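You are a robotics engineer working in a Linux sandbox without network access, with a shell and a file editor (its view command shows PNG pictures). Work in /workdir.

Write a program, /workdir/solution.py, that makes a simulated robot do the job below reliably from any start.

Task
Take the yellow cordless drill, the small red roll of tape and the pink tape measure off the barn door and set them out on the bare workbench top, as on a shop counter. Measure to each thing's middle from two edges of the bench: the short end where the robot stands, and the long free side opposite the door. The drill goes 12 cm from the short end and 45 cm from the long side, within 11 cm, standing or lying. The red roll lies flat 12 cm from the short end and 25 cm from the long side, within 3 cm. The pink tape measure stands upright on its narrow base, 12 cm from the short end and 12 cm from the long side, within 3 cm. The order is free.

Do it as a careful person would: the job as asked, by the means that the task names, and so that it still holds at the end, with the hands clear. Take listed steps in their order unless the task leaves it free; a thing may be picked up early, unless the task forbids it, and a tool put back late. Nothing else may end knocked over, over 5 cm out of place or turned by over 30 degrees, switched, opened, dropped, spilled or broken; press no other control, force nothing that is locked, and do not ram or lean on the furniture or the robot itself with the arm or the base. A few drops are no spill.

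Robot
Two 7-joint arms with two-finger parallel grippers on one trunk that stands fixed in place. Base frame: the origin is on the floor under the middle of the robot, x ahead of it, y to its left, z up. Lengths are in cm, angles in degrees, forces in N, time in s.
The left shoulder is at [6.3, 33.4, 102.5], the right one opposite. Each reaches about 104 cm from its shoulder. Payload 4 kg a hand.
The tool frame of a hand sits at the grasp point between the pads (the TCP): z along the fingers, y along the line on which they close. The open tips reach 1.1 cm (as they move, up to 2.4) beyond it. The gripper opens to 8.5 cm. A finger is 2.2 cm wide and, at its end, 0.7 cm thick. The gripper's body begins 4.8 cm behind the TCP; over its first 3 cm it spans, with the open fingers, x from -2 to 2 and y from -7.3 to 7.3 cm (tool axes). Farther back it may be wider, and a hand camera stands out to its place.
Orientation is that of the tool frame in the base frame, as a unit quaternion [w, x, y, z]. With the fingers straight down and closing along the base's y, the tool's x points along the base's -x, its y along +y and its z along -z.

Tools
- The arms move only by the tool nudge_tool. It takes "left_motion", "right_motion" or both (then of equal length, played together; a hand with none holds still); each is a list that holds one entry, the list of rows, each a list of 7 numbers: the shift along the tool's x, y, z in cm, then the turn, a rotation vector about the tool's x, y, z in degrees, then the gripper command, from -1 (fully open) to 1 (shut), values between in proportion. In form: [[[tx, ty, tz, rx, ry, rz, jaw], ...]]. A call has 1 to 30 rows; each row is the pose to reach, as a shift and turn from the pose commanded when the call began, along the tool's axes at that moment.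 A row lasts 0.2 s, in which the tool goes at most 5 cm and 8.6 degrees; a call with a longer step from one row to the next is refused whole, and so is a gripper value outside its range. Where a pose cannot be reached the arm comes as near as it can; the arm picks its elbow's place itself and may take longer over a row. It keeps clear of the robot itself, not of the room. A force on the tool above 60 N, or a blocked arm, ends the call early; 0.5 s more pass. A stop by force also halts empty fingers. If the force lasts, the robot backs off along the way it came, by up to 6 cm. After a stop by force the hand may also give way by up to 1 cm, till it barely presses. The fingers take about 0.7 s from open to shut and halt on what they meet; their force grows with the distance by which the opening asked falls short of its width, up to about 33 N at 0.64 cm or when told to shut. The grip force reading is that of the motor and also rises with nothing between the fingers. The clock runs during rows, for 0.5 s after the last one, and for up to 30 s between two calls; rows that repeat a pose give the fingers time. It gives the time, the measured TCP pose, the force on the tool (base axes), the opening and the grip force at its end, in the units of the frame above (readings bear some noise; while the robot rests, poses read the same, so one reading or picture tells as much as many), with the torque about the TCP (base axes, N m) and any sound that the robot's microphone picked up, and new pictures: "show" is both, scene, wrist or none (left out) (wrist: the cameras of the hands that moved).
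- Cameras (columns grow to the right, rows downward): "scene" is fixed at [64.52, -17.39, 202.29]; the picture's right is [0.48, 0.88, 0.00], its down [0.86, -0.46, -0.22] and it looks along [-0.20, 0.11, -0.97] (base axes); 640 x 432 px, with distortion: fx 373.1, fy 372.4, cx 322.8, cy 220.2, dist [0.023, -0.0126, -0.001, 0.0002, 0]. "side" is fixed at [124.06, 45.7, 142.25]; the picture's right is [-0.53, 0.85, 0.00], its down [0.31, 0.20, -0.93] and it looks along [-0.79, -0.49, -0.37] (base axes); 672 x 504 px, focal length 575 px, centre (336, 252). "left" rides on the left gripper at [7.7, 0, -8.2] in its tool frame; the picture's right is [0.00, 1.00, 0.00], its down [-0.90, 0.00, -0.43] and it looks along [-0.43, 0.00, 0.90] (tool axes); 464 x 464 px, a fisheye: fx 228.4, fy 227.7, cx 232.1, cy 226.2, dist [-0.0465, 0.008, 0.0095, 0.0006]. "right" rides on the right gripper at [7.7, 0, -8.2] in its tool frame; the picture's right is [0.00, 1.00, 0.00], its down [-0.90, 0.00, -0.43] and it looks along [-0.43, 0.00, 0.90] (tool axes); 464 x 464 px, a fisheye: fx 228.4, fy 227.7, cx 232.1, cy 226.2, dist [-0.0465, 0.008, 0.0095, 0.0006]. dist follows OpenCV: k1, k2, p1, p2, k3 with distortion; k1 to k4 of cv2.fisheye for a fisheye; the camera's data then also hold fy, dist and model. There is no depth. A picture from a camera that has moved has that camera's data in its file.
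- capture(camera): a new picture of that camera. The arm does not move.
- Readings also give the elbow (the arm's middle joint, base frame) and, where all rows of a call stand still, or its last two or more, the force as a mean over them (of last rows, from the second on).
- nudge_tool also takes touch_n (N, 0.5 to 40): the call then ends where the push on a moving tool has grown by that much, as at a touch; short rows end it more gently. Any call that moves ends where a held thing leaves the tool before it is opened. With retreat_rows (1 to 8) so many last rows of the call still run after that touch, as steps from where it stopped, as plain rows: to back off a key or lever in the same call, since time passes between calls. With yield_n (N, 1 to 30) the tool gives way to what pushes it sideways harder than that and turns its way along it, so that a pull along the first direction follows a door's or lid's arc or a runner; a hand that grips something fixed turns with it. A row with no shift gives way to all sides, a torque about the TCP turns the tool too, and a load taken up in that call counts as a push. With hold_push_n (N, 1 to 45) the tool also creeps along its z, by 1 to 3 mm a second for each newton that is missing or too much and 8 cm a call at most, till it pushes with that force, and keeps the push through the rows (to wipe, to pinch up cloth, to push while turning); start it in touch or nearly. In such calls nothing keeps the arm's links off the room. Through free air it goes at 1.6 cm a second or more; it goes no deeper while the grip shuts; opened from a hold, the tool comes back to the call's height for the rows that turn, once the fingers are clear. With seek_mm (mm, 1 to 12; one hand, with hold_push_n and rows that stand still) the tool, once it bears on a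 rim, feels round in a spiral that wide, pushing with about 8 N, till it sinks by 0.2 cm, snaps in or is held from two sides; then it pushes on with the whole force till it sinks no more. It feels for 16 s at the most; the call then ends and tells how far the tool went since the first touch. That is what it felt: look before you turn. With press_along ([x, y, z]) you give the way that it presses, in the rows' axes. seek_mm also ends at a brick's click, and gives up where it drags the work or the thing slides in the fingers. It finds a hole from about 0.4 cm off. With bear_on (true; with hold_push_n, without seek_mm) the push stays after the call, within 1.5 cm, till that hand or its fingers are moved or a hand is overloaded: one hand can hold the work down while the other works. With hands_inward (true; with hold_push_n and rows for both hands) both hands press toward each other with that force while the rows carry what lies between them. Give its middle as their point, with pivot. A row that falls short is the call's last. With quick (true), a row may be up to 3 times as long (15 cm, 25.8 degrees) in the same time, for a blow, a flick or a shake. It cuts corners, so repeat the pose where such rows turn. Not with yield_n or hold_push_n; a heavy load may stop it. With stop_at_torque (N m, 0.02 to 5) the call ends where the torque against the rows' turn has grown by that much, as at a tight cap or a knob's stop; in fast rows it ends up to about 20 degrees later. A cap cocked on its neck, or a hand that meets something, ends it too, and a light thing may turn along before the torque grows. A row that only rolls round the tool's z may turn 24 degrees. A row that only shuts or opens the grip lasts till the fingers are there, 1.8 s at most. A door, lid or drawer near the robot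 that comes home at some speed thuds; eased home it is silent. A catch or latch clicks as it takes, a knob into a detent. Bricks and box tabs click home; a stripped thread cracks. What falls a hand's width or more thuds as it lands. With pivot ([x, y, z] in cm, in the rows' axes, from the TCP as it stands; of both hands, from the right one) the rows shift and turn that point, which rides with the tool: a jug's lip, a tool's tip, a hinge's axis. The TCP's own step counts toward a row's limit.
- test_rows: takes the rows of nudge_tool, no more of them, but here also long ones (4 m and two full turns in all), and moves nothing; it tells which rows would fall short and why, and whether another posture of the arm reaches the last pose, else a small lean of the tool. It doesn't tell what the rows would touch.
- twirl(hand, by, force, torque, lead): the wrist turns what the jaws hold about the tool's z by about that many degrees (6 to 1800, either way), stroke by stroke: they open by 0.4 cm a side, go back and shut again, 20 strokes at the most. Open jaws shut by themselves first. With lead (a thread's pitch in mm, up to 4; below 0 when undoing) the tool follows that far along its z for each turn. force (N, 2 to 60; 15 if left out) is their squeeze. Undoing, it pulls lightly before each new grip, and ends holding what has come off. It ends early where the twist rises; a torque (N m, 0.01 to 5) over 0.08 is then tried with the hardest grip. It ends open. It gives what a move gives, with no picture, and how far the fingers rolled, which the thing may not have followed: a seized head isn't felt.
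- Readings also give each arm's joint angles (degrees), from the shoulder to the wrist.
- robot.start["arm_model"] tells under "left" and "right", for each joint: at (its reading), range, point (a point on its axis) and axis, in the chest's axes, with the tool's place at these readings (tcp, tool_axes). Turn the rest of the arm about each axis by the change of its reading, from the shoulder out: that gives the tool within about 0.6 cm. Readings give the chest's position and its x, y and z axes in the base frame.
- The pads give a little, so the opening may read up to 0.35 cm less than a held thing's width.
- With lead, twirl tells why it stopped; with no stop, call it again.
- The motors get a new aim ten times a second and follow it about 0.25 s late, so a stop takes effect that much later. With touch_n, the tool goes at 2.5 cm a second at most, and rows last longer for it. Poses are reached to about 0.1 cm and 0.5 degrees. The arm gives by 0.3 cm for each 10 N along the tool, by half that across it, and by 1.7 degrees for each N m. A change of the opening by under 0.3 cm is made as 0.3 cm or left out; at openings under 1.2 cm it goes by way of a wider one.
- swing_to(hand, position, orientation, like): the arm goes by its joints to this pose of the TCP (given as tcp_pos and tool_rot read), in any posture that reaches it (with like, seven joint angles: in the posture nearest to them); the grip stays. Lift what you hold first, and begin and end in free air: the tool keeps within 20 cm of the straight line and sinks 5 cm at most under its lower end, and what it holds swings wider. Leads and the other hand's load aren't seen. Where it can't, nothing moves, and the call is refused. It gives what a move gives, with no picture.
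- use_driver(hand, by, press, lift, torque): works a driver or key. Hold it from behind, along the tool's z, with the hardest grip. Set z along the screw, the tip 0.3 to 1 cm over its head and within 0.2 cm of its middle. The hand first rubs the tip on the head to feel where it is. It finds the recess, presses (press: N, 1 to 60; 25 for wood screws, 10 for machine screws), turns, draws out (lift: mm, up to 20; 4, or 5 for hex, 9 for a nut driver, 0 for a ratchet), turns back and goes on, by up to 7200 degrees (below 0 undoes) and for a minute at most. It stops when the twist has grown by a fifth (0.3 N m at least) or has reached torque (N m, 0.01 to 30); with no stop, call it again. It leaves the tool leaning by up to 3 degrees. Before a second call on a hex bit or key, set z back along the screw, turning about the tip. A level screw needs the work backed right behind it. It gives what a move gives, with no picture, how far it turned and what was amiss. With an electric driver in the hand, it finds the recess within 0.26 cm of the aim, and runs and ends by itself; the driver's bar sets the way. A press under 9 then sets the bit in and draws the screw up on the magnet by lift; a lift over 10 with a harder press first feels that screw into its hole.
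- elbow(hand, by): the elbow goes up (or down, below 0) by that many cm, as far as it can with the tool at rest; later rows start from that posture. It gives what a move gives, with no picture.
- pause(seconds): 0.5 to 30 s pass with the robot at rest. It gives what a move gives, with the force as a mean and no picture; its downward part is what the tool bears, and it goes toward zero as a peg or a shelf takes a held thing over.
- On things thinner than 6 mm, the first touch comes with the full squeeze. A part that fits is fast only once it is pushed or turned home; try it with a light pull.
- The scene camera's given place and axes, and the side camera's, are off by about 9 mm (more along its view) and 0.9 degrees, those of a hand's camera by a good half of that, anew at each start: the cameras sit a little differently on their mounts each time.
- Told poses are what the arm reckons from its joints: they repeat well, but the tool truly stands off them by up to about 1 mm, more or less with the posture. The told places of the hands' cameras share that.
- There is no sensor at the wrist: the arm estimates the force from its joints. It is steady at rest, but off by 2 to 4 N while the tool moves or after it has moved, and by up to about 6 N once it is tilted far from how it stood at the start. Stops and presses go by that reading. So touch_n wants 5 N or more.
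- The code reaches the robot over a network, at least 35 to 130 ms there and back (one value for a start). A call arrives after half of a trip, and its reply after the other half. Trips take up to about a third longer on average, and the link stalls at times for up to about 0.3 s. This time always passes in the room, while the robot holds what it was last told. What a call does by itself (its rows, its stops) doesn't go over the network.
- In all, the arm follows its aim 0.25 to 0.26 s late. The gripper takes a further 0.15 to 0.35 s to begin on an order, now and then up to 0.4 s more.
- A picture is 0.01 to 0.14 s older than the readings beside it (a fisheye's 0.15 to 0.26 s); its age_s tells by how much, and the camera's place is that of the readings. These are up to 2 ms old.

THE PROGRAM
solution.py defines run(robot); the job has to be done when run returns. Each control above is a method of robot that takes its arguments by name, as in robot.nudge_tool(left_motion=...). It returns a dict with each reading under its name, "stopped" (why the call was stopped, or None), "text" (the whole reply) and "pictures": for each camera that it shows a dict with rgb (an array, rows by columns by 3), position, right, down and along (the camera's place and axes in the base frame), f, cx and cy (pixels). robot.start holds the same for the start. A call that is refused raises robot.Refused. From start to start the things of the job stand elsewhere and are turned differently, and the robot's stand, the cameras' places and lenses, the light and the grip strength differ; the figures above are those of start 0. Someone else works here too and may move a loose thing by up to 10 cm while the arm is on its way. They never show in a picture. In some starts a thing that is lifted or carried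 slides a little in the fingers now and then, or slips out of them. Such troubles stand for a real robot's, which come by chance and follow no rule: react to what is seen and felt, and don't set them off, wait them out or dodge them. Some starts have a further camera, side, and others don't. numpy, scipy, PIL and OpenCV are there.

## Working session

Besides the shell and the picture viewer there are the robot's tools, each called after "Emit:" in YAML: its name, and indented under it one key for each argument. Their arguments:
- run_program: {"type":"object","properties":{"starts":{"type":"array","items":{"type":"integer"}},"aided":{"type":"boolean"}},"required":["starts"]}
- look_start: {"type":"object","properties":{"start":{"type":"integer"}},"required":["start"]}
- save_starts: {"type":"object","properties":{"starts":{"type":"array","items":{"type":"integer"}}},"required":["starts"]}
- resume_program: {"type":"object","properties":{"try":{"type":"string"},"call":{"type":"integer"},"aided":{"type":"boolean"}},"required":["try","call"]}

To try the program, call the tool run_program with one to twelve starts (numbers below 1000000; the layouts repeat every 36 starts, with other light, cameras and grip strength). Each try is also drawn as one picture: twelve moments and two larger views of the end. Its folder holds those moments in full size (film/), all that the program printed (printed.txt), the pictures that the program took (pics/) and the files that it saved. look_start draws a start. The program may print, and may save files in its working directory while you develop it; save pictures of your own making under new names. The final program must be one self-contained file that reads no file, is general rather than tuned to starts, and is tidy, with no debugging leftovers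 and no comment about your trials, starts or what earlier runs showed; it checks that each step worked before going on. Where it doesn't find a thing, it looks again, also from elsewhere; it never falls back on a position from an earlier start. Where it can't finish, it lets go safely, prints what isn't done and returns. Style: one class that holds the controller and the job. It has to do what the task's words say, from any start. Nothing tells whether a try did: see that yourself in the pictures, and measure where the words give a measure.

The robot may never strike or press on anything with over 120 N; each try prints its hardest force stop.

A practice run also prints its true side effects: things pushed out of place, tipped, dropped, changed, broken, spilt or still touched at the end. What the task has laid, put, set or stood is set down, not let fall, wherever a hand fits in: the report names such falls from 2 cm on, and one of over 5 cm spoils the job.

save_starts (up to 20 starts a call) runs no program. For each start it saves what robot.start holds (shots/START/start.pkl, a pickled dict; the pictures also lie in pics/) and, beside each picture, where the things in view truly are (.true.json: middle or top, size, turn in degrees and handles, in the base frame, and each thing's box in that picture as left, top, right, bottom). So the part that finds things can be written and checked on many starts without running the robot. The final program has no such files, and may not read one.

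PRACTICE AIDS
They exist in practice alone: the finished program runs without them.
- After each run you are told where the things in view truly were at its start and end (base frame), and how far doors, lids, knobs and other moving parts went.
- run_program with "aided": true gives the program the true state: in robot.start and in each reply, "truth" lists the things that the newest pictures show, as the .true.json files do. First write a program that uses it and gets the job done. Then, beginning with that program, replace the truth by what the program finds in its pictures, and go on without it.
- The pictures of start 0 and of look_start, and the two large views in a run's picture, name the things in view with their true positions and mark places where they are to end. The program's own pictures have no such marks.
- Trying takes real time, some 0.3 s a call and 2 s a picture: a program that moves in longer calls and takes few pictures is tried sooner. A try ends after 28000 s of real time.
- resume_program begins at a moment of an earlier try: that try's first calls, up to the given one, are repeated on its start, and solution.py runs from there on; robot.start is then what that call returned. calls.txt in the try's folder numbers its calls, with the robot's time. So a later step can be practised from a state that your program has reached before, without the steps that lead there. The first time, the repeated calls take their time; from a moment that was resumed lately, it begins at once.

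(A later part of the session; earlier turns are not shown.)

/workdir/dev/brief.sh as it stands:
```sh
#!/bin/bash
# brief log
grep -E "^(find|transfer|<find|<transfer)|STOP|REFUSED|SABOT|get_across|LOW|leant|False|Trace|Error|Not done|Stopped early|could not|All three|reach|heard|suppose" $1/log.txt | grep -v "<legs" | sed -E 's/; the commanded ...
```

```bash
cd /workdir && for s in 0 17 1; do echo == $s; dev/brief.sh runs/009_start$s 150 | grep -vE "^(find|transfer|<suppose)" | sed -E 's/ q=\[[^]]*\]//; s/.point.: array[^)]*\),//' | awk '!/find.*True/ || /up=(0|-)/'; done; cat runs/009_start17/printed.txt | tail -5 | cut -c1-400
```

```text
== 0
<transfer drill (-12, 97) pic16 0.2s: True uvz=[-12.16  97.   112.62] yaw=-34.9 up=1.00 err=[ 0.12 -0.17  0.02] dyaw=1.1 ttilt=90
SABOTAGE tape measure {'cost': 0, 'place': (12, 48), 'yaw': np.float64(0.1655752422218768), 'tilt': 30,  'wid
<transfer tape measure (12, 12) pic28 0.3s: True uvz=[11.99 48.07 89.88] yaw=61.7 up=0.75 err=[-0.06 -3.06 -0.07] dyaw=-6.3 ttilt=90
<find tape measure pic31 0.3s: True uvz=[10.05 46.84 87.9 ] yaw=68.0 up=0.00 err=[ 0.1  -0.   -0.05] dyaw=-0.0 ttilt=90
  <likeness tape measure pic38 0.0s: 0.57 LOW uvz=[11.94 11.95 90.71] yaw=-36.7 up=1.00 err=[-0.01  0.08 -0.69] dyaw=0.3 ttilt=1
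 <carry tape measure pic38 0.1s: False uvz=[11.94 11.95 90.71] yaw=-36.7 up=1.00 err=[-0.01  0.08 -0.69] dyaw=0.3 ttilt=1
<transfer tape measure (12, 12) pic38 0.3s: True uvz=[11.94 11.95 89.53] yaw=-36.7 up=1.00 err=[0.13 0.06 0.03] dyaw=0.3 ttilt=0
SABOTAGE roll of tape {'cost': 0, 'place': (12, 48), 'yaw': np.float64(205.32390749798617), 'tilt': -25,  'wi
<transfer roll of tape (12, 25) pic48 0.3s: True uvz=[12.02 48.02 89.2 ] yaw=88.1 up=0.14 err=[ 1.14  0.34 -0.36] dyaw=178.1 ttilt=90
<find roll of tape pic51 0.2s: True uvz=[11.64 49.23 89.1 ] yaw=91.1 up=0.00 err=[-0.01  0.   -0.03] dyaw=-178.9 ttilt=90
  <confirm roll of tape 1.2 pic53 0.0s: False uvz=[11.64 49.23 89.1 ] yaw=91.1 up=0.00 err=[-0.01  0.   -0.03] dyaw=-178.9 ttilt=90
 <approach roll of tape pic53 0.0s: False 
<transfer roll of tape (12, 25) pic53 0.1s: True uvz=[11.64 49.23 89.1 ] yaw=91.1 up=0.00 err=[-0.01  0.   -0.03] dyaw=-178.9 ttilt=90
<find roll of tape pic56 0.2s: True uvz=[11.65 49.22 89.1 ] yaw=-88.4 up=0.00 err=[ 0.   -0.    0.02] dyaw=1.6 ttilt=90
<transfer roll of tape (12, 25) pic63 0.3s: True uvz=[12.2  25.01 88.36] yaw=136.8 up=0.87 err=[-0.13  0.97  1.13] dyaw=-77.2 ttilt=0
SABOTAGE drill loosened at 54
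  get_across drill 6.79
  <get_across drill 6.79 pic70 0.0s: None 
 <carry drill pic70 0.1s: False uvz=[ 10.73  47.62 110.79] yaw=32.8 up=1.00 err=[ 0.19 -0.01  0.09] dyaw=0.8 ttilt=90
<transfer drill (12, 45) pic70 0.3s: True uvz=[ 10.73  47.62 108.22] yaw=32.8 up=1.00 err=[ 0.19 -0.01  0.02] dyaw=0.8 ttilt=90
All three things are in place.
== 17
   #53 nudge t=104.0 uvz=[-10.82  97.6  113.64] F=[-2.3, 0.9, -15.3] w=6.8 STOP row 5 the force on the tool changed by as
<transfer drill (-12, 97) pic16 0.2s: True uvz=[-12.46  96.75 112.64] yaw=-26.4 up=1.00 err=[-0.12 -0.    0.04] dyaw=0.6 ttilt=90
SABOTAGE roll of tape {'cost': 0, 'place': (12, 48), 'yaw': np.float64(221.6175187656838), 'tilt': -40,  'wid
<transfer roll of tape (12, 25) pic28 0.4s: True uvz=[11.94 47.97 89.2 ] yaw=-99.8 up=0.13 err=[-0.42 -0.22 -0.22] dyaw=-6.8 ttilt=90
<find roll of tape pic31 0.2s: True uvz=[11.48 48.37 89.1 ] yaw=-91.2 up=0.00 err=[-0.05 -0.    0.21] dyaw=1.8 ttilt=90
<transfer roll of tape (12, 25) pic38 0.6s: True uvz=[14.   41.02 88.36] yaw=121.1 up=0.87 err=[-0.07  0.82  1.21] dyaw=45.1 ttilt=0
SABOTAGE tape measure {'cost': 0, 'place': (12, 48), 'yaw': np.float64(179.64374322350017), 'tilt': -15,  'wi
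<transfer tape measure (12, 12) pic48 0.3s: True uvz=[12.09 48.05 89.89] yaw=-3.4 up=0.74 err=[ 0.07  3.09 -0.11] dyaw=-0.4 ttilt=90
<find tape measure pic51 0.3s: True uvz=[11.11 50.44 87.9 ] yaw=174.8 up=0.00 err=[0.78 0.   0.09] dyaw=177.8 ttilt=90
   #166 nudge t=293.7 uvz=[11.7  50.25 89.25] F=[-1.1, -1.3, 2.3] w=8.56 STOP row 12 the force on the tool changed by
 <approach tape measure pic54 0.1s: False 
<transfer tape measure (12, 12) pic54 0.2s: True uvz=[11.12 50.03 87.9 ] yaw=174.0 up=0.00 err=[ 0.81 -0.   -0.3 ] dyaw=177.0 ttilt=90
<find tape measure pic57 0.3s: True uvz=[11.83 50.36 87.9 ] yaw=-4.1 up=0.00 err=[-0.07  0.   -0.05] dyaw=-1.1 ttilt=90
<transfer tape measure (12, 12) pic64 0.4s: True uvz=[11.99 12.07 89.8 ] yaw=138.9 up=0.98 err=[ 0.13 -0.29  0.36] dyaw=-1.1 ttilt=0
<transfer roll of tape (12, 25) pic75 0.4s: True uvz=[11.94 24.98 86.97] yaw=5.9 up=1.00 err=[-0.16  0.05  0.07] dyaw=-81.1 ttilt=0
   #238 nudge t=409.2 uvz=[ -9.32  92.36 115.7 ] F=[-2.9, 3.8, -0.9] w=6.32 STOP row 16 the force on the tool changed by
 <carry drill pic79 0.1s: False uvz=[-10.5   91.93 115.27] yaw=-19.3 up=1.00 err=[-0.07  0.19  2.67] dyaw=0.7 ttilt=90
<transfer drill (12, 45) pic79 0.2s: True uvz=[-10.5   91.93 112.76] yaw=-19.3 up=1.00 err=[-0.12  0.24  0.17] dyaw=0.7 ttilt=90
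SABOTAGE drill loosened at 54
   #268 nudge t=465.1 uvz=[ 10.75  53.85 114.75] F=[-2.3, 0.8, -0.2] w=0.0 STOP row 2 the held thing left the tool; th
  get_across drill 6.8
  <get_across drill 6.8 pic86 0.0s: None 
 <carry drill pic86 0.1s: False uvz=[  9.56  54.31 113.79] yaw=22.7 up=1.00 err=[-8.27 -4.51  7.17] dyaw=7.7 ttilt=148
<transfer drill (12, 45) pic86 0.3s: True uvz=[  9.56  54.31 113.79] yaw=22.7 up=1.00 err=[-8.27 -4.51  7.17] dyaw=7.7 ttilt=148
 <suppose drill pic96 0.0s: None 
<find drill pic100 0.5s: False uvz=[ 19.24  48.06 108.2 ] yaw=-75.6 up=1.00 err=[2.07 3.34 1.5 ] dyaw=-90.6 ttilt=148
Not done: drill not in place.
== 1
 <suppose drill pic11 0.0s: None 
<transfer drill (-12, 97) pic18 0.2s: True uvz=[-11.99  97.31 112.62] yaw=-107.5 up=1.00 err=[ 0.28 -0.09  0.02] dyaw=0.5 ttilt=90
SABOTAGE roll of tape {'cost': 0, 'place': (12, 48), 'yaw': np.float64(155.14687570487007), 'tilt': -40,  'wi
<transfer roll of tape (12, 25) pic30 0.3s: True uvz=[11.97 47.9  89.2 ] yaw=-176.5 up=0.13 err=[ 0.43 -0.05 -0.25] dyaw=3.5 ttilt=90
<find roll of tape pic33 0.1s: True uvz=[11.91 47.58 89.1 ] yaw=1.9 up=0.00 err=[-0.23  0.   -0.  ] dyaw=-178.1 ttilt=90
 <carry roll of tape pic37 0.0s: False uvz=[11.63 47.11 89.1 ] yaw=-48.9 up=0.00 err=[ 0.08  0.1  -0.74] dyaw=91.1 ttilt=90
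<transfer roll of tape (12, 25) pic37 0.2s: True uvz=[11.63 47.11 89.1 ] yaw=-48.9 up=0.00 err=[ 0.01  0.1  -0.81] dyaw=91.1 ttilt=90
<find roll of tape pic40 0.2s: True uvz=[11.42 48.08 89.1 ] yaw=41.0 up=0.00 err=[-0.17  0.1  -0.15] dyaw=-179.0 ttilt=90
<transfer roll of tape (12, 25) pic47 0.3s: True uvz=[12.02 25.   88.35] yaw=83.4 up=0.87 err=[0.07 1.   1.1 ] dyaw=105.4 ttilt=180
SABOTAGE tape measure {'cost': 0, 'place': (12, 48), 'yaw': np.float64(-44.24729790221394), 'tilt': 60,  'wid
<transfer tape measure (12, 12) pic57 0.3s: True uvz=[12.03 48.09 89.89] yaw=30.0 up=0.75 err=[0.35 2.69 0.28] dyaw=3.0 ttilt=90
<find tape measure pic60 0.3s: True uvz=[13.63 48.96 87.9 ] yaw=27.8 up=0.00 err=[-0.08  0.   -0.05] dyaw=0.8 ttilt=90
  <likeness tape measure pic66 0.0s: 0.00 LOW uvz=[13.64 48.85 89.05] yaw=26.7 up=-0.00 err=[-0.02  1.15 -0.22] dyaw=0.7 ttilt=90
 <carry tape measure pic66 0.1s: False uvz=[13.64 48.85 89.05] yaw=26.7 up=-0.00 err=[-0.02  1.15 -0.22] dyaw=0.7 ttilt=90
   #198 nudge t=353.9 uvz=[13.62 48.82 89.13] F=[-2.0, -1.7, -3.4] w=7.56 STOP row 3 the force on the tool changed by 
<transfer tape measure (12, 12) pic66 0.3s: True uvz=[13.64 48.85 87.92] yaw=26.7 up=-0.00 err=[-0.02  0.02 -0.21] dyaw=0.7 ttilt=90
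<find tape measure pic69 0.3s: True uvz=[13.69 48.93 87.9 ] yaw=26.2 up=0.00 err=[-0.08  0.   -0.13] dyaw=0.2 ttilt=90
<transfer tape measure (12, 12) pic76 0.4s: True uvz=[12.14 11.96 89.81] yaw=47.1 up=0.98 err=[ 0.   -0.79  0.46] dyaw=0.1 ttilt=0
SABOTAGE drill loosened at 57
  get_across drill 6.8
  <get_across drill 6.8 pic83 0.0s: None 
 <carry drill pic83 0.1s: False uvz=[ 10.6   48.52 110.81] yaw=-31.0 up=1.00 err=[ 0.86 -0.11  1.81] dyaw=0.0 ttilt=91
   #261 nudge t=480.1 uvz=[ 11.76  48.15 110.45] F=[-4.8, -0.7, -12.8] w=6.8 STOP row 6 the force on the tool changed b
<transfer drill (12, 45) pic83 0.3s: True uvz=[ 10.6   48.52 108.21] yaw=-31.0 up=1.00 err=[ 1.03 -0.    0.01] dyaw=0.0 ttilt=90
All three things are in place.
missing ['drill'] t 525.6
```

```bash
cd /workdir && for s in 0 17 1; do echo == $s; grep -B2 -A14 "SABOTAGE drill" runs/009_start$s/log.txt | sed -E 's/ q=\[[^]]*\]//; s/; the commanded.*//' | cut -c1-170; done
```

```text
== 0
   #211 nudge t=395.8 uvz=[  8.48  66.1  114.14] F=[0.8, 0.3, -17.1] w=6.79  
   #212 nudge t=402.7 uvz=[ 10.79  53.73 114.16] F=[1.0, -1.0, -17.7] w=6.79  
SABOTAGE drill loosened at 54
   #213 nudge t=404.2 uvz=[ 10.78  53.75 114.19] F=[0.1, 1.6, -15.1] w=6.79  
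   #214 nudge t=405.4 uvz=[ 10.8   53.67 114.17] F=[-1.2, -0.6, -17.7] w=6.79  
  get_across drill 6.79
    #215 nudge t=406.6 uvz=[ 10.81  53.67 115.74] F=[0.3, -0.3, -16.6] w=6.79  
    #217 nudge t=412.6 uvz=[ 11.79  46.91 111.25] F=[-0.5, -1.0, -17.6] w=6.79  
  <get_across drill 6.79 pic70 0.0s: None 
 <carry drill pic70 0.1s: False uvz=[ 10.73  47.62 110.79] yaw=32.8 up=1.00 err=[ 0.19 -0.01  0.09] dyaw=0.8 ttilt=90
 let_go drill 0.8
   #218 nudge t=415.2 uvz=[ 11.79  46.83 108.69] F=[-0.2, 1.8, -12.6] w=6.79  
   #219 nudge t=416.3 uvz=[ 11.79  46.84 108.69] F=[0.2, 3.3, -7.6] w=6.79  
   #220 nudge t=417.5 uvz=[ 11.77  46.81 108.68] F=[0.1, 3.3, -4.3] w=6.79  
   #221 nudge t=420.6 uvz=[ 11.77  46.96 108.44] F=[0.4, -0.2, 1.4] w=8.5  
   #222 nudge t=423.2 uvz=[  8.07  49.26 121.18] F=[-0.4, -0.1, 0.2] w=8.5  
 <let_go drill 0.8 pic70 0.0s: None 
== 17
   #266 nudge t=457.2 uvz=[  8.98  65.51 114.15] F=[-2.3, 0.8, -17.7] w=6.8  
   #267 nudge t=463.5 uvz=[ 10.76  53.88 114.2 ] F=[-2.2, 1.3, -18.7] w=6.8  
SABOTAGE drill loosened at 54
   #268 nudge t=465.1 uvz=[ 10.75  53.85 114.75] F=[-2.3, 0.8, -0.2] w=0.0 STOP stopped in row 2 (right hand): the held thing left the tool
   #269 nudge t=466.9 uvz=[ 10.75  53.87 114.26] F=[-1.8, 0.6, 0.2] w=0.0  
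  get_across drill 6.8
  <get_across drill 6.8 pic86 0.0s: None 
 <carry drill pic86 0.1s: False uvz=[  9.56  54.31 113.79] yaw=22.7 up=1.00 err=[-8.27 -4.51  7.17] dyaw=7.7 ttilt=148
 let_go drill 0.8
   #270 nudge t=469.5 uvz=[  5.45  56.14 127.04] F=[-2.6, -0.4, -0.4] w=0.0  
   #271 nudge t=471.9 uvz=[  5.45  56.13 127.05] F=[-2.6, -0.3, -0.3] w=8.51  
 <let_go drill 0.8 pic86 0.0s: None 
<transfer drill (12, 45) pic86 0.3s: True uvz=[  9.56  54.31 113.79] yaw=22.7 up=1.00 err=[-8.27 -4.51  7.17] dyaw=7.7 ttilt=148
find drill
  #273 swing t=473.9 uvz=[  4.29  59.3  128.04] F=[-1.8, 0.6, -0.8] w=8.51  
  #276 swing t=477.1 uvz=[  2.35  54.63 128.07] F=[-1.5, 1.3, -0.9] w=8.51  
 <recognise drill pic89 0.1s: 0.674 marks 1 views 1 
== 1
   #254 nudge t=462.8 uvz=[  9.01  65.93 114.07] F=[-3.0, -1.5, -18.0] w=6.8  
   #255 nudge t=467.2 uvz=[ 10.7   57.12 114.17] F=[-3.2, -0.2, -16.8] w=6.8  
SABOTAGE drill loosened at 57
   #256 nudge t=468.6 uvz=[ 10.58  57.17 114.8 ] F=[-3.6, 1.2, -1.3] w=6.8  
   #257 nudge t=469.6 uvz=[ 10.55  57.16 114.79] F=[-3.4, 1.3, 0.2] w=6.8  
  get_across drill 6.8
    #258 nudge t=470.8 uvz=[ 10.72  57.13 115.63] F=[-3.7, -1.0, -18.6] w=6.8  
    #260 nudge t=478.2 uvz=[ 11.8   48.1  111.22] F=[-3.3, -0.2, -17.6] w=6.8  
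  <get_across drill 6.8 pic83 0.0s: None 
 <carry drill pic83 0.1s: False uvz=[ 10.6   48.52 110.81] yaw=-31.0 up=1.00 err=[ 0.86 -0.11  1.81] dyaw=0.0 ttilt=91
 let_go drill 0.6
   #261 nudge t=480.1 uvz=[ 11.76  48.15 110.45] F=[-4.8, -0.7, -12.8] w=6.8 STOP stopped in row 6 (right hand): the force on the tool changed by as much as was asked
   #262 nudge t=481.0 uvz=[ 11.76  48.17 110.44] F=[-6.3, -0.3, -5.9] w=6.8  
   #263 nudge t=481.8 uvz=[ 11.78  48.16 110.45] F=[-6.7, -0.8, -4.7] w=6.8  
   #264 nudge t=482.6 uvz=[ 11.78  48.12 110.45] F=[-7.3, -0.9, -2.9] w=6.8  
   #265 nudge t=486.0 uvz=[ 11.65  48.14 110.3 ] F=[-1.8, -0.6, -0.1] w=8.53  
   #266 nudge t=488.6 uvz=[  7.57  49.23 122.98] F=[-2.5, -0.3, 1.5] w=8.53  
```

```bash
cd /workdir && grep -n "def legs" -A 30 dev/core.py && grep -n "def carry" -A 48 dev/core.py
```

```text
764:    def legs(self, name, plan, held):
765-        """Cuts the carry into legs that end over level ground: (poses, whether it passes over a drop)."""
766-        middles = self.route(name, plan['place'], int((abs(plan['pitch']) + abs(plan['twist'])) / 4))
767-        tools = self.attitudes(plan, middles)
768-        line = (middles - tools @ held[0]) * (1, 1, 0)
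769-        body = held[0] + MODELS[name]['body'] @ held[1].T
770-        heights = self.terrain(2, without=name)
771-        lowest = np.maximum(self.sunk(line[:, None] + body @ tools.transpose(0, 2, 1), heights) + CARRY_GAP,
772-                            self.sunk(line[:, None] + HAND @ tools.transpose(0, 2, 1), heights) + 0.5)
773-        apart = abs(np.arange(len(line))[:, None] - np.arange(len(line)))
774-        line[:, 2] = (lowest - 1.5 * (apart - 1).clip(0)).max(1)
775-        footing = -self.widen(-self.floor_plan, MODELS[name]['foot'])[self.cells(middles)]
776-        exposed = line[:, 2] + (body @ tools[:, 2].T).min(0) - footing > CARRY_GAP + 0.5
777-        exposed = ndimage.binary_dilation(exposed, iterations=2) | (abs(plan['pitch']) > 10)
778-        longest, legs, first = 8 if name == DRILL else 25, [], 0
779-        for last in range(1, len(line)):
780-            if last == len(line) - 1 or not exposed[last] and (
781-                    exposed[last - 1] or exposed[last + 1] or last - first >= longest):
782-                legs.append((list(zip(line[first:last + 1], tools[first:last + 1])), exposed[first:last + 1].any()))
783-                first = last
784-        return legs
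785-
786-    # ---- Handling ----
787-
788-    def load(self):
789-        return -self.now['right_contact_force'][2]
790-
791-    def approach(self, name, plan):
792-        """Brings the open fingers round a thing, checking on the way that it has stayed where it was."""
793-        middle, axes = self.things[name]
794-        offset, tool = axes.T @ (plan['point'] - middle), axes.T @ facing(plan['yaw'], plan['tilt'])
807:    def carry(self, name, plan):
808-        """Shuts the fingers and carries the thing over its place. Stops where it slides or snags."""
809-        empty = self.load()
810-        self.grip(1.0)
811-        width = self.now['right_gripper_width']
812-        if abs(width - plan['width']) > 0.5:
813-            return False
814-        (point, tool), (middle, axes) = self.pose(), self.things[name]
815-        held = (tool.T @ (middle - point), tool.T @ axes)
816-        before = None if name == DRILL else self.look(settle=0)
817-
818-        def still_held():
819-            point, tool = self.pose()
820-            self.things[name] = (point + tool @ held[0], tool @ held[1])
821-            if abs(self.now['right_gripper_width'] - width) > 0.25:
822-                return False
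823-            return self.load() - empty > 9 if name == DRILL else self.likeness(name, before) > 0.6
824-
825-        legs = self.legs(name, plan, held)
826-        self.lift(CARRY_GAP)
827-        for way, exposed in legs:
828-            if not still_held():
829-                return False
830-            if not self.move(way, **PACE[name]):
831-                if exposed:
832-                    self.get_across(name, way, width)
833-                still_held()
834-                return False
835-        return still_held()
836-
837-    def lift(self, height):
838-        self.shift(height * UP, step=0.6)
839-        self.now = self.robot.pause(seconds=1)
840-
841-    def get_across(self, name, way, width):
842-        """After a stop over a step: lifts a thing that has slid clear again and takes it on to level ground."""
843-        for rise in (1.5, 3.0, 4.5):
844-            if self.now['right_gripper_width'] < 0.93 * width:
845-                return
846-            reached = np.argmin([np.linalg.norm(point + (rise - 1.5) * UP - self.pose()[0]) for point, _ in way])
847-            self.lift(1.5)
848-            if self.move([(point + rise * UP, tool) for point, tool in way[reached:]], **PACE[name]):
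849-                return
850-
851-    def set_down(self, name, empty):
852-        """Lowers what the fingers hold until the furniture bears it."""
853-        middle, axes = self.things[name]
854-        resting = self.resting(name, middle, axes)
855-        if middle[2] - resting[2] > 0.25 and (name != DRILL or self.load() - empty > 9):
```

```bash
cd /workdir && wc -l dev/core.py dev/tail.py dev/sab.py && sed -n 1,330p dev/core.py
```

```text
  948 dev/core.py
   72 dev/tail.py
   29 dev/sab.py
 1049 total
"""Takes a drill, a roll of tape and a tape measure off a barn door and sets them out on a workbench.

The right arm does the job. Poses are in the base frame, in cm and degrees. Places on the furniture
are given as (u, v): the distances from the bench's short end and from its long free side.
"""

from collections import Counter
from itertools import combinations, product

import cv2
import numpy as np
from scipy import ndimage, sparse
from scipy.optimize import least_squares
from scipy.sparse.csgraph import dijkstra
from scipy.spatial.transform import Rotation, Slerp

DRILL, ROLL, MEASURE = 'drill', 'roll of tape', 'tape measure'
GOALS = {DRILL: (12, 45), ROLL: (12, 25), MEASURE: (12, 12)}
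TOLERANCE = {DRILL: 5.0, ROLL: 1.5, MEASURE: 1.5}
PARKING = (-12, 97)       # on the door's end rail, where the drill is out of the arm's way
TURNING_SPOT = (7, 51)    # free places near the shoulder, where a fallen thing is turned and righted
STANDING_SPOT = (14, 41)

# The furniture as boxes (u from, u to, v from, v to, top); later ones lie on earlier ones.
BENCH_TOP, DOOR_EDGE = 86.0, 60
FURNITURE = [(0, 190, 0, 60, BENCH_TOP), (-20, 190, 60, 152, 90.4), (-6, 190, 74, 138, 89.1)]
CLUTTER = [(26, 190, 26, 56, 92.0), (24, 40, 46, 54, 91.0), (30, 39, 48, 51, 101.0)]
MAP_U, MAP_V = np.arange(-59.5, 110), np.arange(-29.5, 160)

UP = np.array([0.0, 0.0, 1.0])
UPPER_ARM, FOREARM, HAND_LENGTH = 42.08, 31.43, 30.97
SAFE_HEIGHT = 126.0   # the hand passes over everything here
STANDOFF = 14.0
CARRY_GAP = 1.1       # things ride this low, so that one that slips lands on its feet
PACE = {DRILL: dict(step=0.5, spin=3, touch_n=12), ROLL: dict(step=1.8, spin=5), MEASURE: dict(step=1.8, spin=5)}

# Where the open gripper shows in the hand camera's picture, with a margin.
GRIPPER_IN_VIEW = np.array([
    (0, 464), (0, 325), (60, 300), (100, 290), (122, 252), (170, 252), (170, 352), (294, 352),
    (294, 252), (342, 252), (364, 290), (404, 300), (464, 325), (464, 464)])
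BETWEEN_PADS = np.s_[200:400, 182:282]
ANGLES = np.radians(np.arange(0, 360, 7.5))
COMPASS = np.array([np.cos(ANGLES), np.sin(ANGLES)])


def turn(degrees, axis=UP):
    return Rotation.from_rotvec(degrees * np.asarray(axis, float), degrees=True).as_matrix()


def heading(vector):
    return np.degrees(np.arctan2(vector[1], vector[0]))


def wrap(degrees):
    return (degrees + 180) % 360 - 180


def facing(yaw, tilt):
    """The tool's axes with the fingers down, leaning toward yaw by tilt, the camera on that side."""
    return turn(yaw) @ turn(-tilt, (0, 1, 0)) @ np.diag([1.0, -1.0, -1.0])


def ball_joint(axes):
    """The turns about z, y and z that make up a rotation, the first one within 90 degrees."""
    sign = 1 if axes[0, 2] >= 0 else -1
    return np.degrees([np.arctan2(sign * axes[1, 2], sign * axes[0, 2]), sign * np.arccos(axes[2, 2].clip(-1, 1)),
                       np.arctan2(sign * axes[2, 1], -sign * axes[2, 0])])


def grid(xs, ys, zs):
    return np.array(list(product(xs, ys, zs)), float)


def ring(radius, z):
    return np.c_[radius * COMPASS[:, ::3].T, np.full(16, z)]


def drill_housing():
    """The yellow part of the drill; x runs toward the bit along its axis, z is up."""
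    square = np.sign(COMPASS[:, ::2]) * abs(COMPASS[:, ::2]) ** 0.8
    sections = [(-3.8, 3.1, 3.2), (-1.5, 3.05, 3.55), (2.5, 3.1, 3.4), (3.0, 2.9, 3.0)]
    return np.array([(x, wide * y, high * z) for x, wide, high in sections for y, z in square.T])


def measure_case():
    """The pink case of the tape measure; x runs toward the lock slider, z is up from the base."""
    arc, points = COMPASS[:, :13:2].T, []
    for inset, half in ((0, 1.35), (0.17, 1.73), (0.55, 1.9)):
        profile = np.vstack([(0.7, 1.1) + (2.56 - inset) * arc, (-2.29, 2.08) + (1.58 - inset) * arc * (-1, 1),
                             (inset - 3.87, inset - 3.5), (3.26 - inset, inset - 3.5)])
        points += [(x, 0.09 + y, z) for x, z in profile for y in (-half, half)]
    return np.array(points)


# coloured: the hull of the coloured part; body: the hull of the whole thing; rests: the ways it can
# rest; marks: (point, normal, whether it is coloured), which tell front from back; pitches: the
# parts of a quarter turn that right it when it has fallen; foot: the radius that needs level ground.
MODELS = {
    DRILL: dict(
        coloured=drill_housing(),
        body=np.vstack([grid((-4.9, 0.8, 6.5), (-3.7, 0, 3.7), (-22.2,)), grid((-6.4, 8), (-3.4, 3.4), (-3.4, 4)),
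                        grid((14, 20), (-2, 2), (-2, 2))]),
        rests=[np.eye(3)],
        marks=[((1.3, 0, 3.4), UP, False), ((-2.2, 0, 3.4), UP, True)],
        pitches=[1.0],
        foot=4),
    ROLL: dict(
        coloured=np.vstack([ring(3.17, -1.0) @ turn(a) for a in (0, 11)] + [ring(3.17, 1.0) @ turn(a) for a in (0, 11)]),
        body=np.vstack([ring(3.1, -0.95), ring(3.1, 0.95)]),
        rests=[np.eye(3), turn(90, (1, 0, 0))],
        marks=[],
        pitches=[1.0, 0.67],
        foot=2),
    MEASURE: dict(
        coloured=measure_case(),
        body=grid((-3.8, 0, 3.8), (-1.9, 1.9), (-3.5, 3.5)),
        rests=[np.eye(3), turn(90, (1, 0, 0)), turn(-90, (1, 0, 0)), turn(180, (1, 0, 0)), turn(-90, (0, 1, 0))],
        marks=[((3.5, 0.1, 0), (1, 0, 0), False), ((-3.87, 0.1, 0), (-1, 0, 0), True)],
        pitches=[1.0, 0.88],
        foot=2),
}

# Points on the open gripper, the camera and the wrist, in the tool's axes.
HAND = np.vstack([grid((-1.1, 1.1), (-5, 5), (1.1,)), grid((-1.1, 1.1), (-6.2, 6.2), (-2.5,)),
                  grid((-2, 2), (-7.3, -3.5, 0, 3.5, 7.3), (-4.8, -7.8)), grid((5.5, 10), (-2.5, 2.5), (-7, -11))]
                 + [ring(radius, z)[::2] for radius, z in ((4.5, -11), (5, -16), (5.5, -21), (5.5, -26), (6, -32))])


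def project(picture, points):
    """The pixels at which points of the base frame show."""
    x, y, z = np.moveaxis((points - picture['eye']) @ picture['axes'].T, -1, 0)
    if picture.get('model') == 'fisheye':
        radius = np.hypot(x, y) + 1e-9
        angle = np.arctan2(radius, z)
        scale = angle * np.polyval([*picture['dist'][::-1], 1], angle ** 2) / radius
        x, y = x * scale, y * scale
    else:
        k1, k2, p1, p2, k3 = picture.get('dist', np.zeros(5))
        x, y = x / np.maximum(z, 1), y / np.maximum(z, 1)
        r2 = np.minimum(x * x + y * y, 2.5)
        scale = np.polyval([k3, k2, k1, 1], r2)
        x, y = (x * scale + 2 * p1 * x * y + p2 * (r2 + 2 * x * x), y * scale + 2 * p2 * x * y + p1 * (r2 + 2 * y * y))
    return np.stack([picture['f'] * x + picture['cx'], picture.get('fy', picture['f']) * y + picture['cy']], -1)


def rays(picture, pixels):
    """The unit directions, in the base frame, in which pixels look."""
    matrix = np.array([[picture['f'], 0, picture['cx']], [0, picture.get('fy', picture['f']), picture['cy']], [0, 0, 1]])
    undistort = cv2.fisheye.undistortPoints if picture.get('model') == 'fisheye' else cv2.undistortPoints
    flat = undistort(np.array(pixels, float).reshape(-1, 1, 2), matrix, np.array(picture.get('dist', np.zeros(5)), float))
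    along = np.c_[flat.reshape(-1, 2), np.ones(len(flat))] @ picture['axes']
    return along / np.linalg.norm(along, axis=1, keepdims=True)


def sample(picture, image, points):
    """The values of an image of the picture at a 2-D array of points; nan where they are hidden."""
    pixels = project(picture, points).astype(np.float32)
    shown = np.where(picture['open'], image, np.nan).astype(np.float32)
    return cv2.remap(shown, pixels[..., 0], pixels[..., 1], cv2.INTER_LINEAR, borderValue=np.nan)


def channels(picture, blur, black):
    """Red, green and blue, smoothed and raised so that their ratios keep calm in the dark."""
    return np.moveaxis(cv2.GaussianBlur(picture['rgb'].astype(np.float32), (0, 0), blur) + black, -1, 0)


def colour_edges(picture):
    """The gradients of two colour ratios, which light and shade hardly change."""
    red, green, blue = channels(picture, 1.1, 15)
    return np.dstack(np.gradient(np.log(red / green)) + np.gradient(np.log(blue / green)))


def hull_image(shape, pixels):
    image = np.zeros(shape, np.uint8)
    if len(pixels):
        cv2.fillConvexPoly(image, cv2.convexHull(np.round(pixels).astype(np.int32)), 1)
    return image > 0


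def colour_mask(picture, name):
    """Pixels of the thing's colour, with the highlights that border on them."""
    red, green, blue = channels(picture, 0.8, 6)
    a, b = np.log(red / green), np.log(blue / green)
    if name == DRILL:
        sure, glare = (b < -0.62) & (a < -0.45 * b), (b < -0.3) & (a < -0.25 * b)
    elif name == ROLL:
        sure, glare = (a > 0.6) & (b > -0.4) & (b < 0.45 * a - 0.15), (a > 0.42) & (abs(b) < 0.3 * a)
    else:
        sure, glare = (a > 0.25) & (b > 0.12), (a > 0.12) & (b > 0.1)
    sure = ndimage.binary_opening(sure & (red > 36), np.ones((2, 2)))
    return ndimage.binary_propagation(sure, mask=sure | (glare & (red > 190)))


class Job:
    """Finds the bench and the things, and carries one thing after the other to its place."""

    def __init__(self, robot):
        self.robot = robot
        self.now = robot.start
        chest, axes = np.array(self.now['chest position']), np.array(self.now['chest axes'])
        self.shoulder = {hand: chest + np.array(self.now['arm_model'][hand]['point'][1]) @ axes
                         for hand in ('left', 'right')}
        self.jaw = -1.0
        self.mount = np.zeros(6)         # how the hand camera sits off its given place and axes
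        self.corner, self.bench_yaw = np.zeros(2), 0.0
        self.floor_plan = self.draw(np.zeros((len(MAP_U), len(MAP_V))), FURNITURE)
        self.things = {}                 # name: (middle, axes)
        self.known = set()               # things whose pose a close look has confirmed
        self.in_scene = {}               # name: where the scene camera last saw it
        self.abandoned = set()

    # ---- The bench's frame and the map of heights ----

    def at(self, u, v, z):
        """The point of the base frame at (u, v) and the height z."""
        u, v, z = np.broadcast_arrays(u, v, z)
        return np.stack([u, -v, z], -1) @ turn(self.bench_yaw).T + (*self.corner, 0)

    def uv(self, points):
        return ((points - (*self.corner, 0)) @ turn(self.bench_yaw))[..., :2] * (1, -1)

    def cells(self, points):
        index = np.round(self.uv(points) - (MAP_U[0], MAP_V[0])).astype(int)
        return index[..., 0].clip(0, len(MAP_U) - 1), index[..., 1].clip(0, len(MAP_V) - 1)

    @staticmethod
    def draw(heights, boxes):
        heights = heights.copy()
        for u0, u1, v0, v1, top in boxes:
            heights[np.ix_((u0 < MAP_U) & (MAP_U < u1), (v0 < MAP_V) & (MAP_V < v1))] = top
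        return heights

    def terrain(self, margin, without=None):
        """The map of the highest thing within a margin of each cell."""
        heights = self.draw(self.floor_plan, CLUTTER)
        for name, (middle, axes) in self.things.items():
            if name != without:
                body = MODELS[name]['body'] @ axes.T
                if name not in self.known:
                    body = ring(np.hypot(*body.T[:2]).max() + 1, body[:, 2].max())
                cover = hull_image(heights.shape, np.stack(self.cells(middle + body)[::-1], -1))
                heights = np.maximum(heights, cover * (middle + body)[:, 2].max())
        return self.widen(heights, margin)

    @staticmethod
    def widen(heights, radius):
        span = np.arange(-radius, radius + 1)
        return cv2.dilate(heights, (np.hypot(*np.meshgrid(span, span)) <= radius + 0.3).astype(np.uint8))

    def sunk(self, points, heights):
        """How far the deepest of the points lies below the map of heights."""
        return (heights[self.cells(points)] - points[..., 2]).max(-1)

    def resting(self, name, point, axes):
        """The middle of a thing that rests on the furniture below a point."""
        ground = max(self.floor_plan[self.cells(point)], BENCH_TOP)
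        return np.array([*point[:2], ground - (MODELS[name]['body'] @ axes[2]).min()])

    # ---- Moving ----

    def pose(self, hand='right'):
        w, x, y, z = self.now[hand + '_tool_rot']
        return np.array(self.now[hand + '_tcp_pos']), Rotation.from_quat([x, y, z, w]).as_matrix()

    def azimuth(self, point, hand='right'):
        return heading(point - self.shoulder[hand])

    def joints(self, point, axes):
        """The right arm's joint angles with the elbow up, or None if the pose is not well in reach."""
        wrist = point - HAND_LENGTH * axes[:, 2] - self.shoulder['right']
        reach = np.linalg.norm(wrist)
        if not 30 < reach < 71.5 or np.hypot(*wrist[:2]) < 7:
            return None
        elbow = np.arccos((reach ** 2 - UPPER_ARM ** 2 - FOREARM ** 2) / (2 * UPPER_ARM * FOREARM))
        lift = np.arccos(wrist[2] / reach) - np.arcsin(FOREARM * np.sin(elbow) / reach)
        elbow, lift = np.degrees([elbow, lift])
        for swivel in (0, 20, -20, 40, -40):
            upper_arm = turn(swivel, wrist / reach) @ turn(heading(wrist)) @ turn(lift, (0, 1, 0))
            first = ball_joint(turn(-heading(wrist)) @ upper_arm) + (heading(wrist), 0, 0)
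            last = ball_joint((upper_arm @ turn(elbow, (0, 1, 0))).T @ axes @ turn(180))
            if abs(first[0]) < 165 and abs(last[1]) < 114 and abs(last[2]) < 160:
                return np.r_[first * (1, 1, -1), elbow, last * (-1, 1, -1)]
        return None

    def move(self, way, step=2.5, spin=6.0, hand='right', **options):
        """Follows a list of poses, by step cm and spin degrees a row. Tells whether it got to the end."""
        points, axes = (np.array(part) for part in zip(self.pose(hand), *way))
        turns = Rotation.from_matrix(axes)
        effort = np.maximum(np.linalg.norm(np.diff(points, axis=0), axis=1) / step,
                            np.degrees((turns[:-1].inv() * turns[1:]).magnitude()) / spin)
        clock = np.r_[0, np.cumsum(effort + 1e-6)]
        ticks = np.linspace(0, clock[-1], int(np.ceil(clock[-1])) + 1)[1:]
        points = np.stack([np.interp(ticks, clock, column) for column in points.T], -1)
        turns = Slerp(clock, turns)(ticks)
        jaw = self.jaw if hand == 'right' else -1.0
        for first in range(0, len(ticks), 30):
            here, tool = self.pose(hand)
            goals = points[first:first + 30]
            spins = (Rotation.from_matrix(tool.T) * turns[first:first + 30]).as_rotvec(degrees=True)
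            rows = np.c_[(goals - here) @ tool, spins, np.full(len(goals), jaw)]
            try:
                self.now = self.robot.nudge_tool(**{hand + '_motion': [rows.tolist()]}, **options)
            except self.robot.Refused:
                return False
            if self.now['stopped'] or np.linalg.norm(self.pose(hand)[0] - goals[-1]) > 1.2:
                return False
        return True

    def shift(self, offset, **options):
        point, axes = self.pose()
        return self.move([(point + offset, axes)], **options)

    def grip(self, jaw):
        self.jaw = jaw
        self.now = self.robot.nudge_tool(right_motion=[[[0, 0, 0, 0, 0, 0, jaw]] * 2])

    def swing(self, point, axes):
        """Goes through free air to a pose, and arrives with the elbow up."""
        angles = self.joints(point, axes)
        if angles is None:
            return self.move([(point, axes)])
        x, y, z, w = Rotation.from_matrix(axes).as_quat().tolist()
        try:
            self.now = self.robot.swing_to(hand='right', position=point.tolist(), orientation=[w, x, y, z],
                                           like=angles.tolist())
        except self.robot.Refused:
            return self.move([(point, axes)])
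        return not self.now['stopped'] and np.linalg.norm(self.pose()[0] - point) < 1.2

    def perch(self, point):
```

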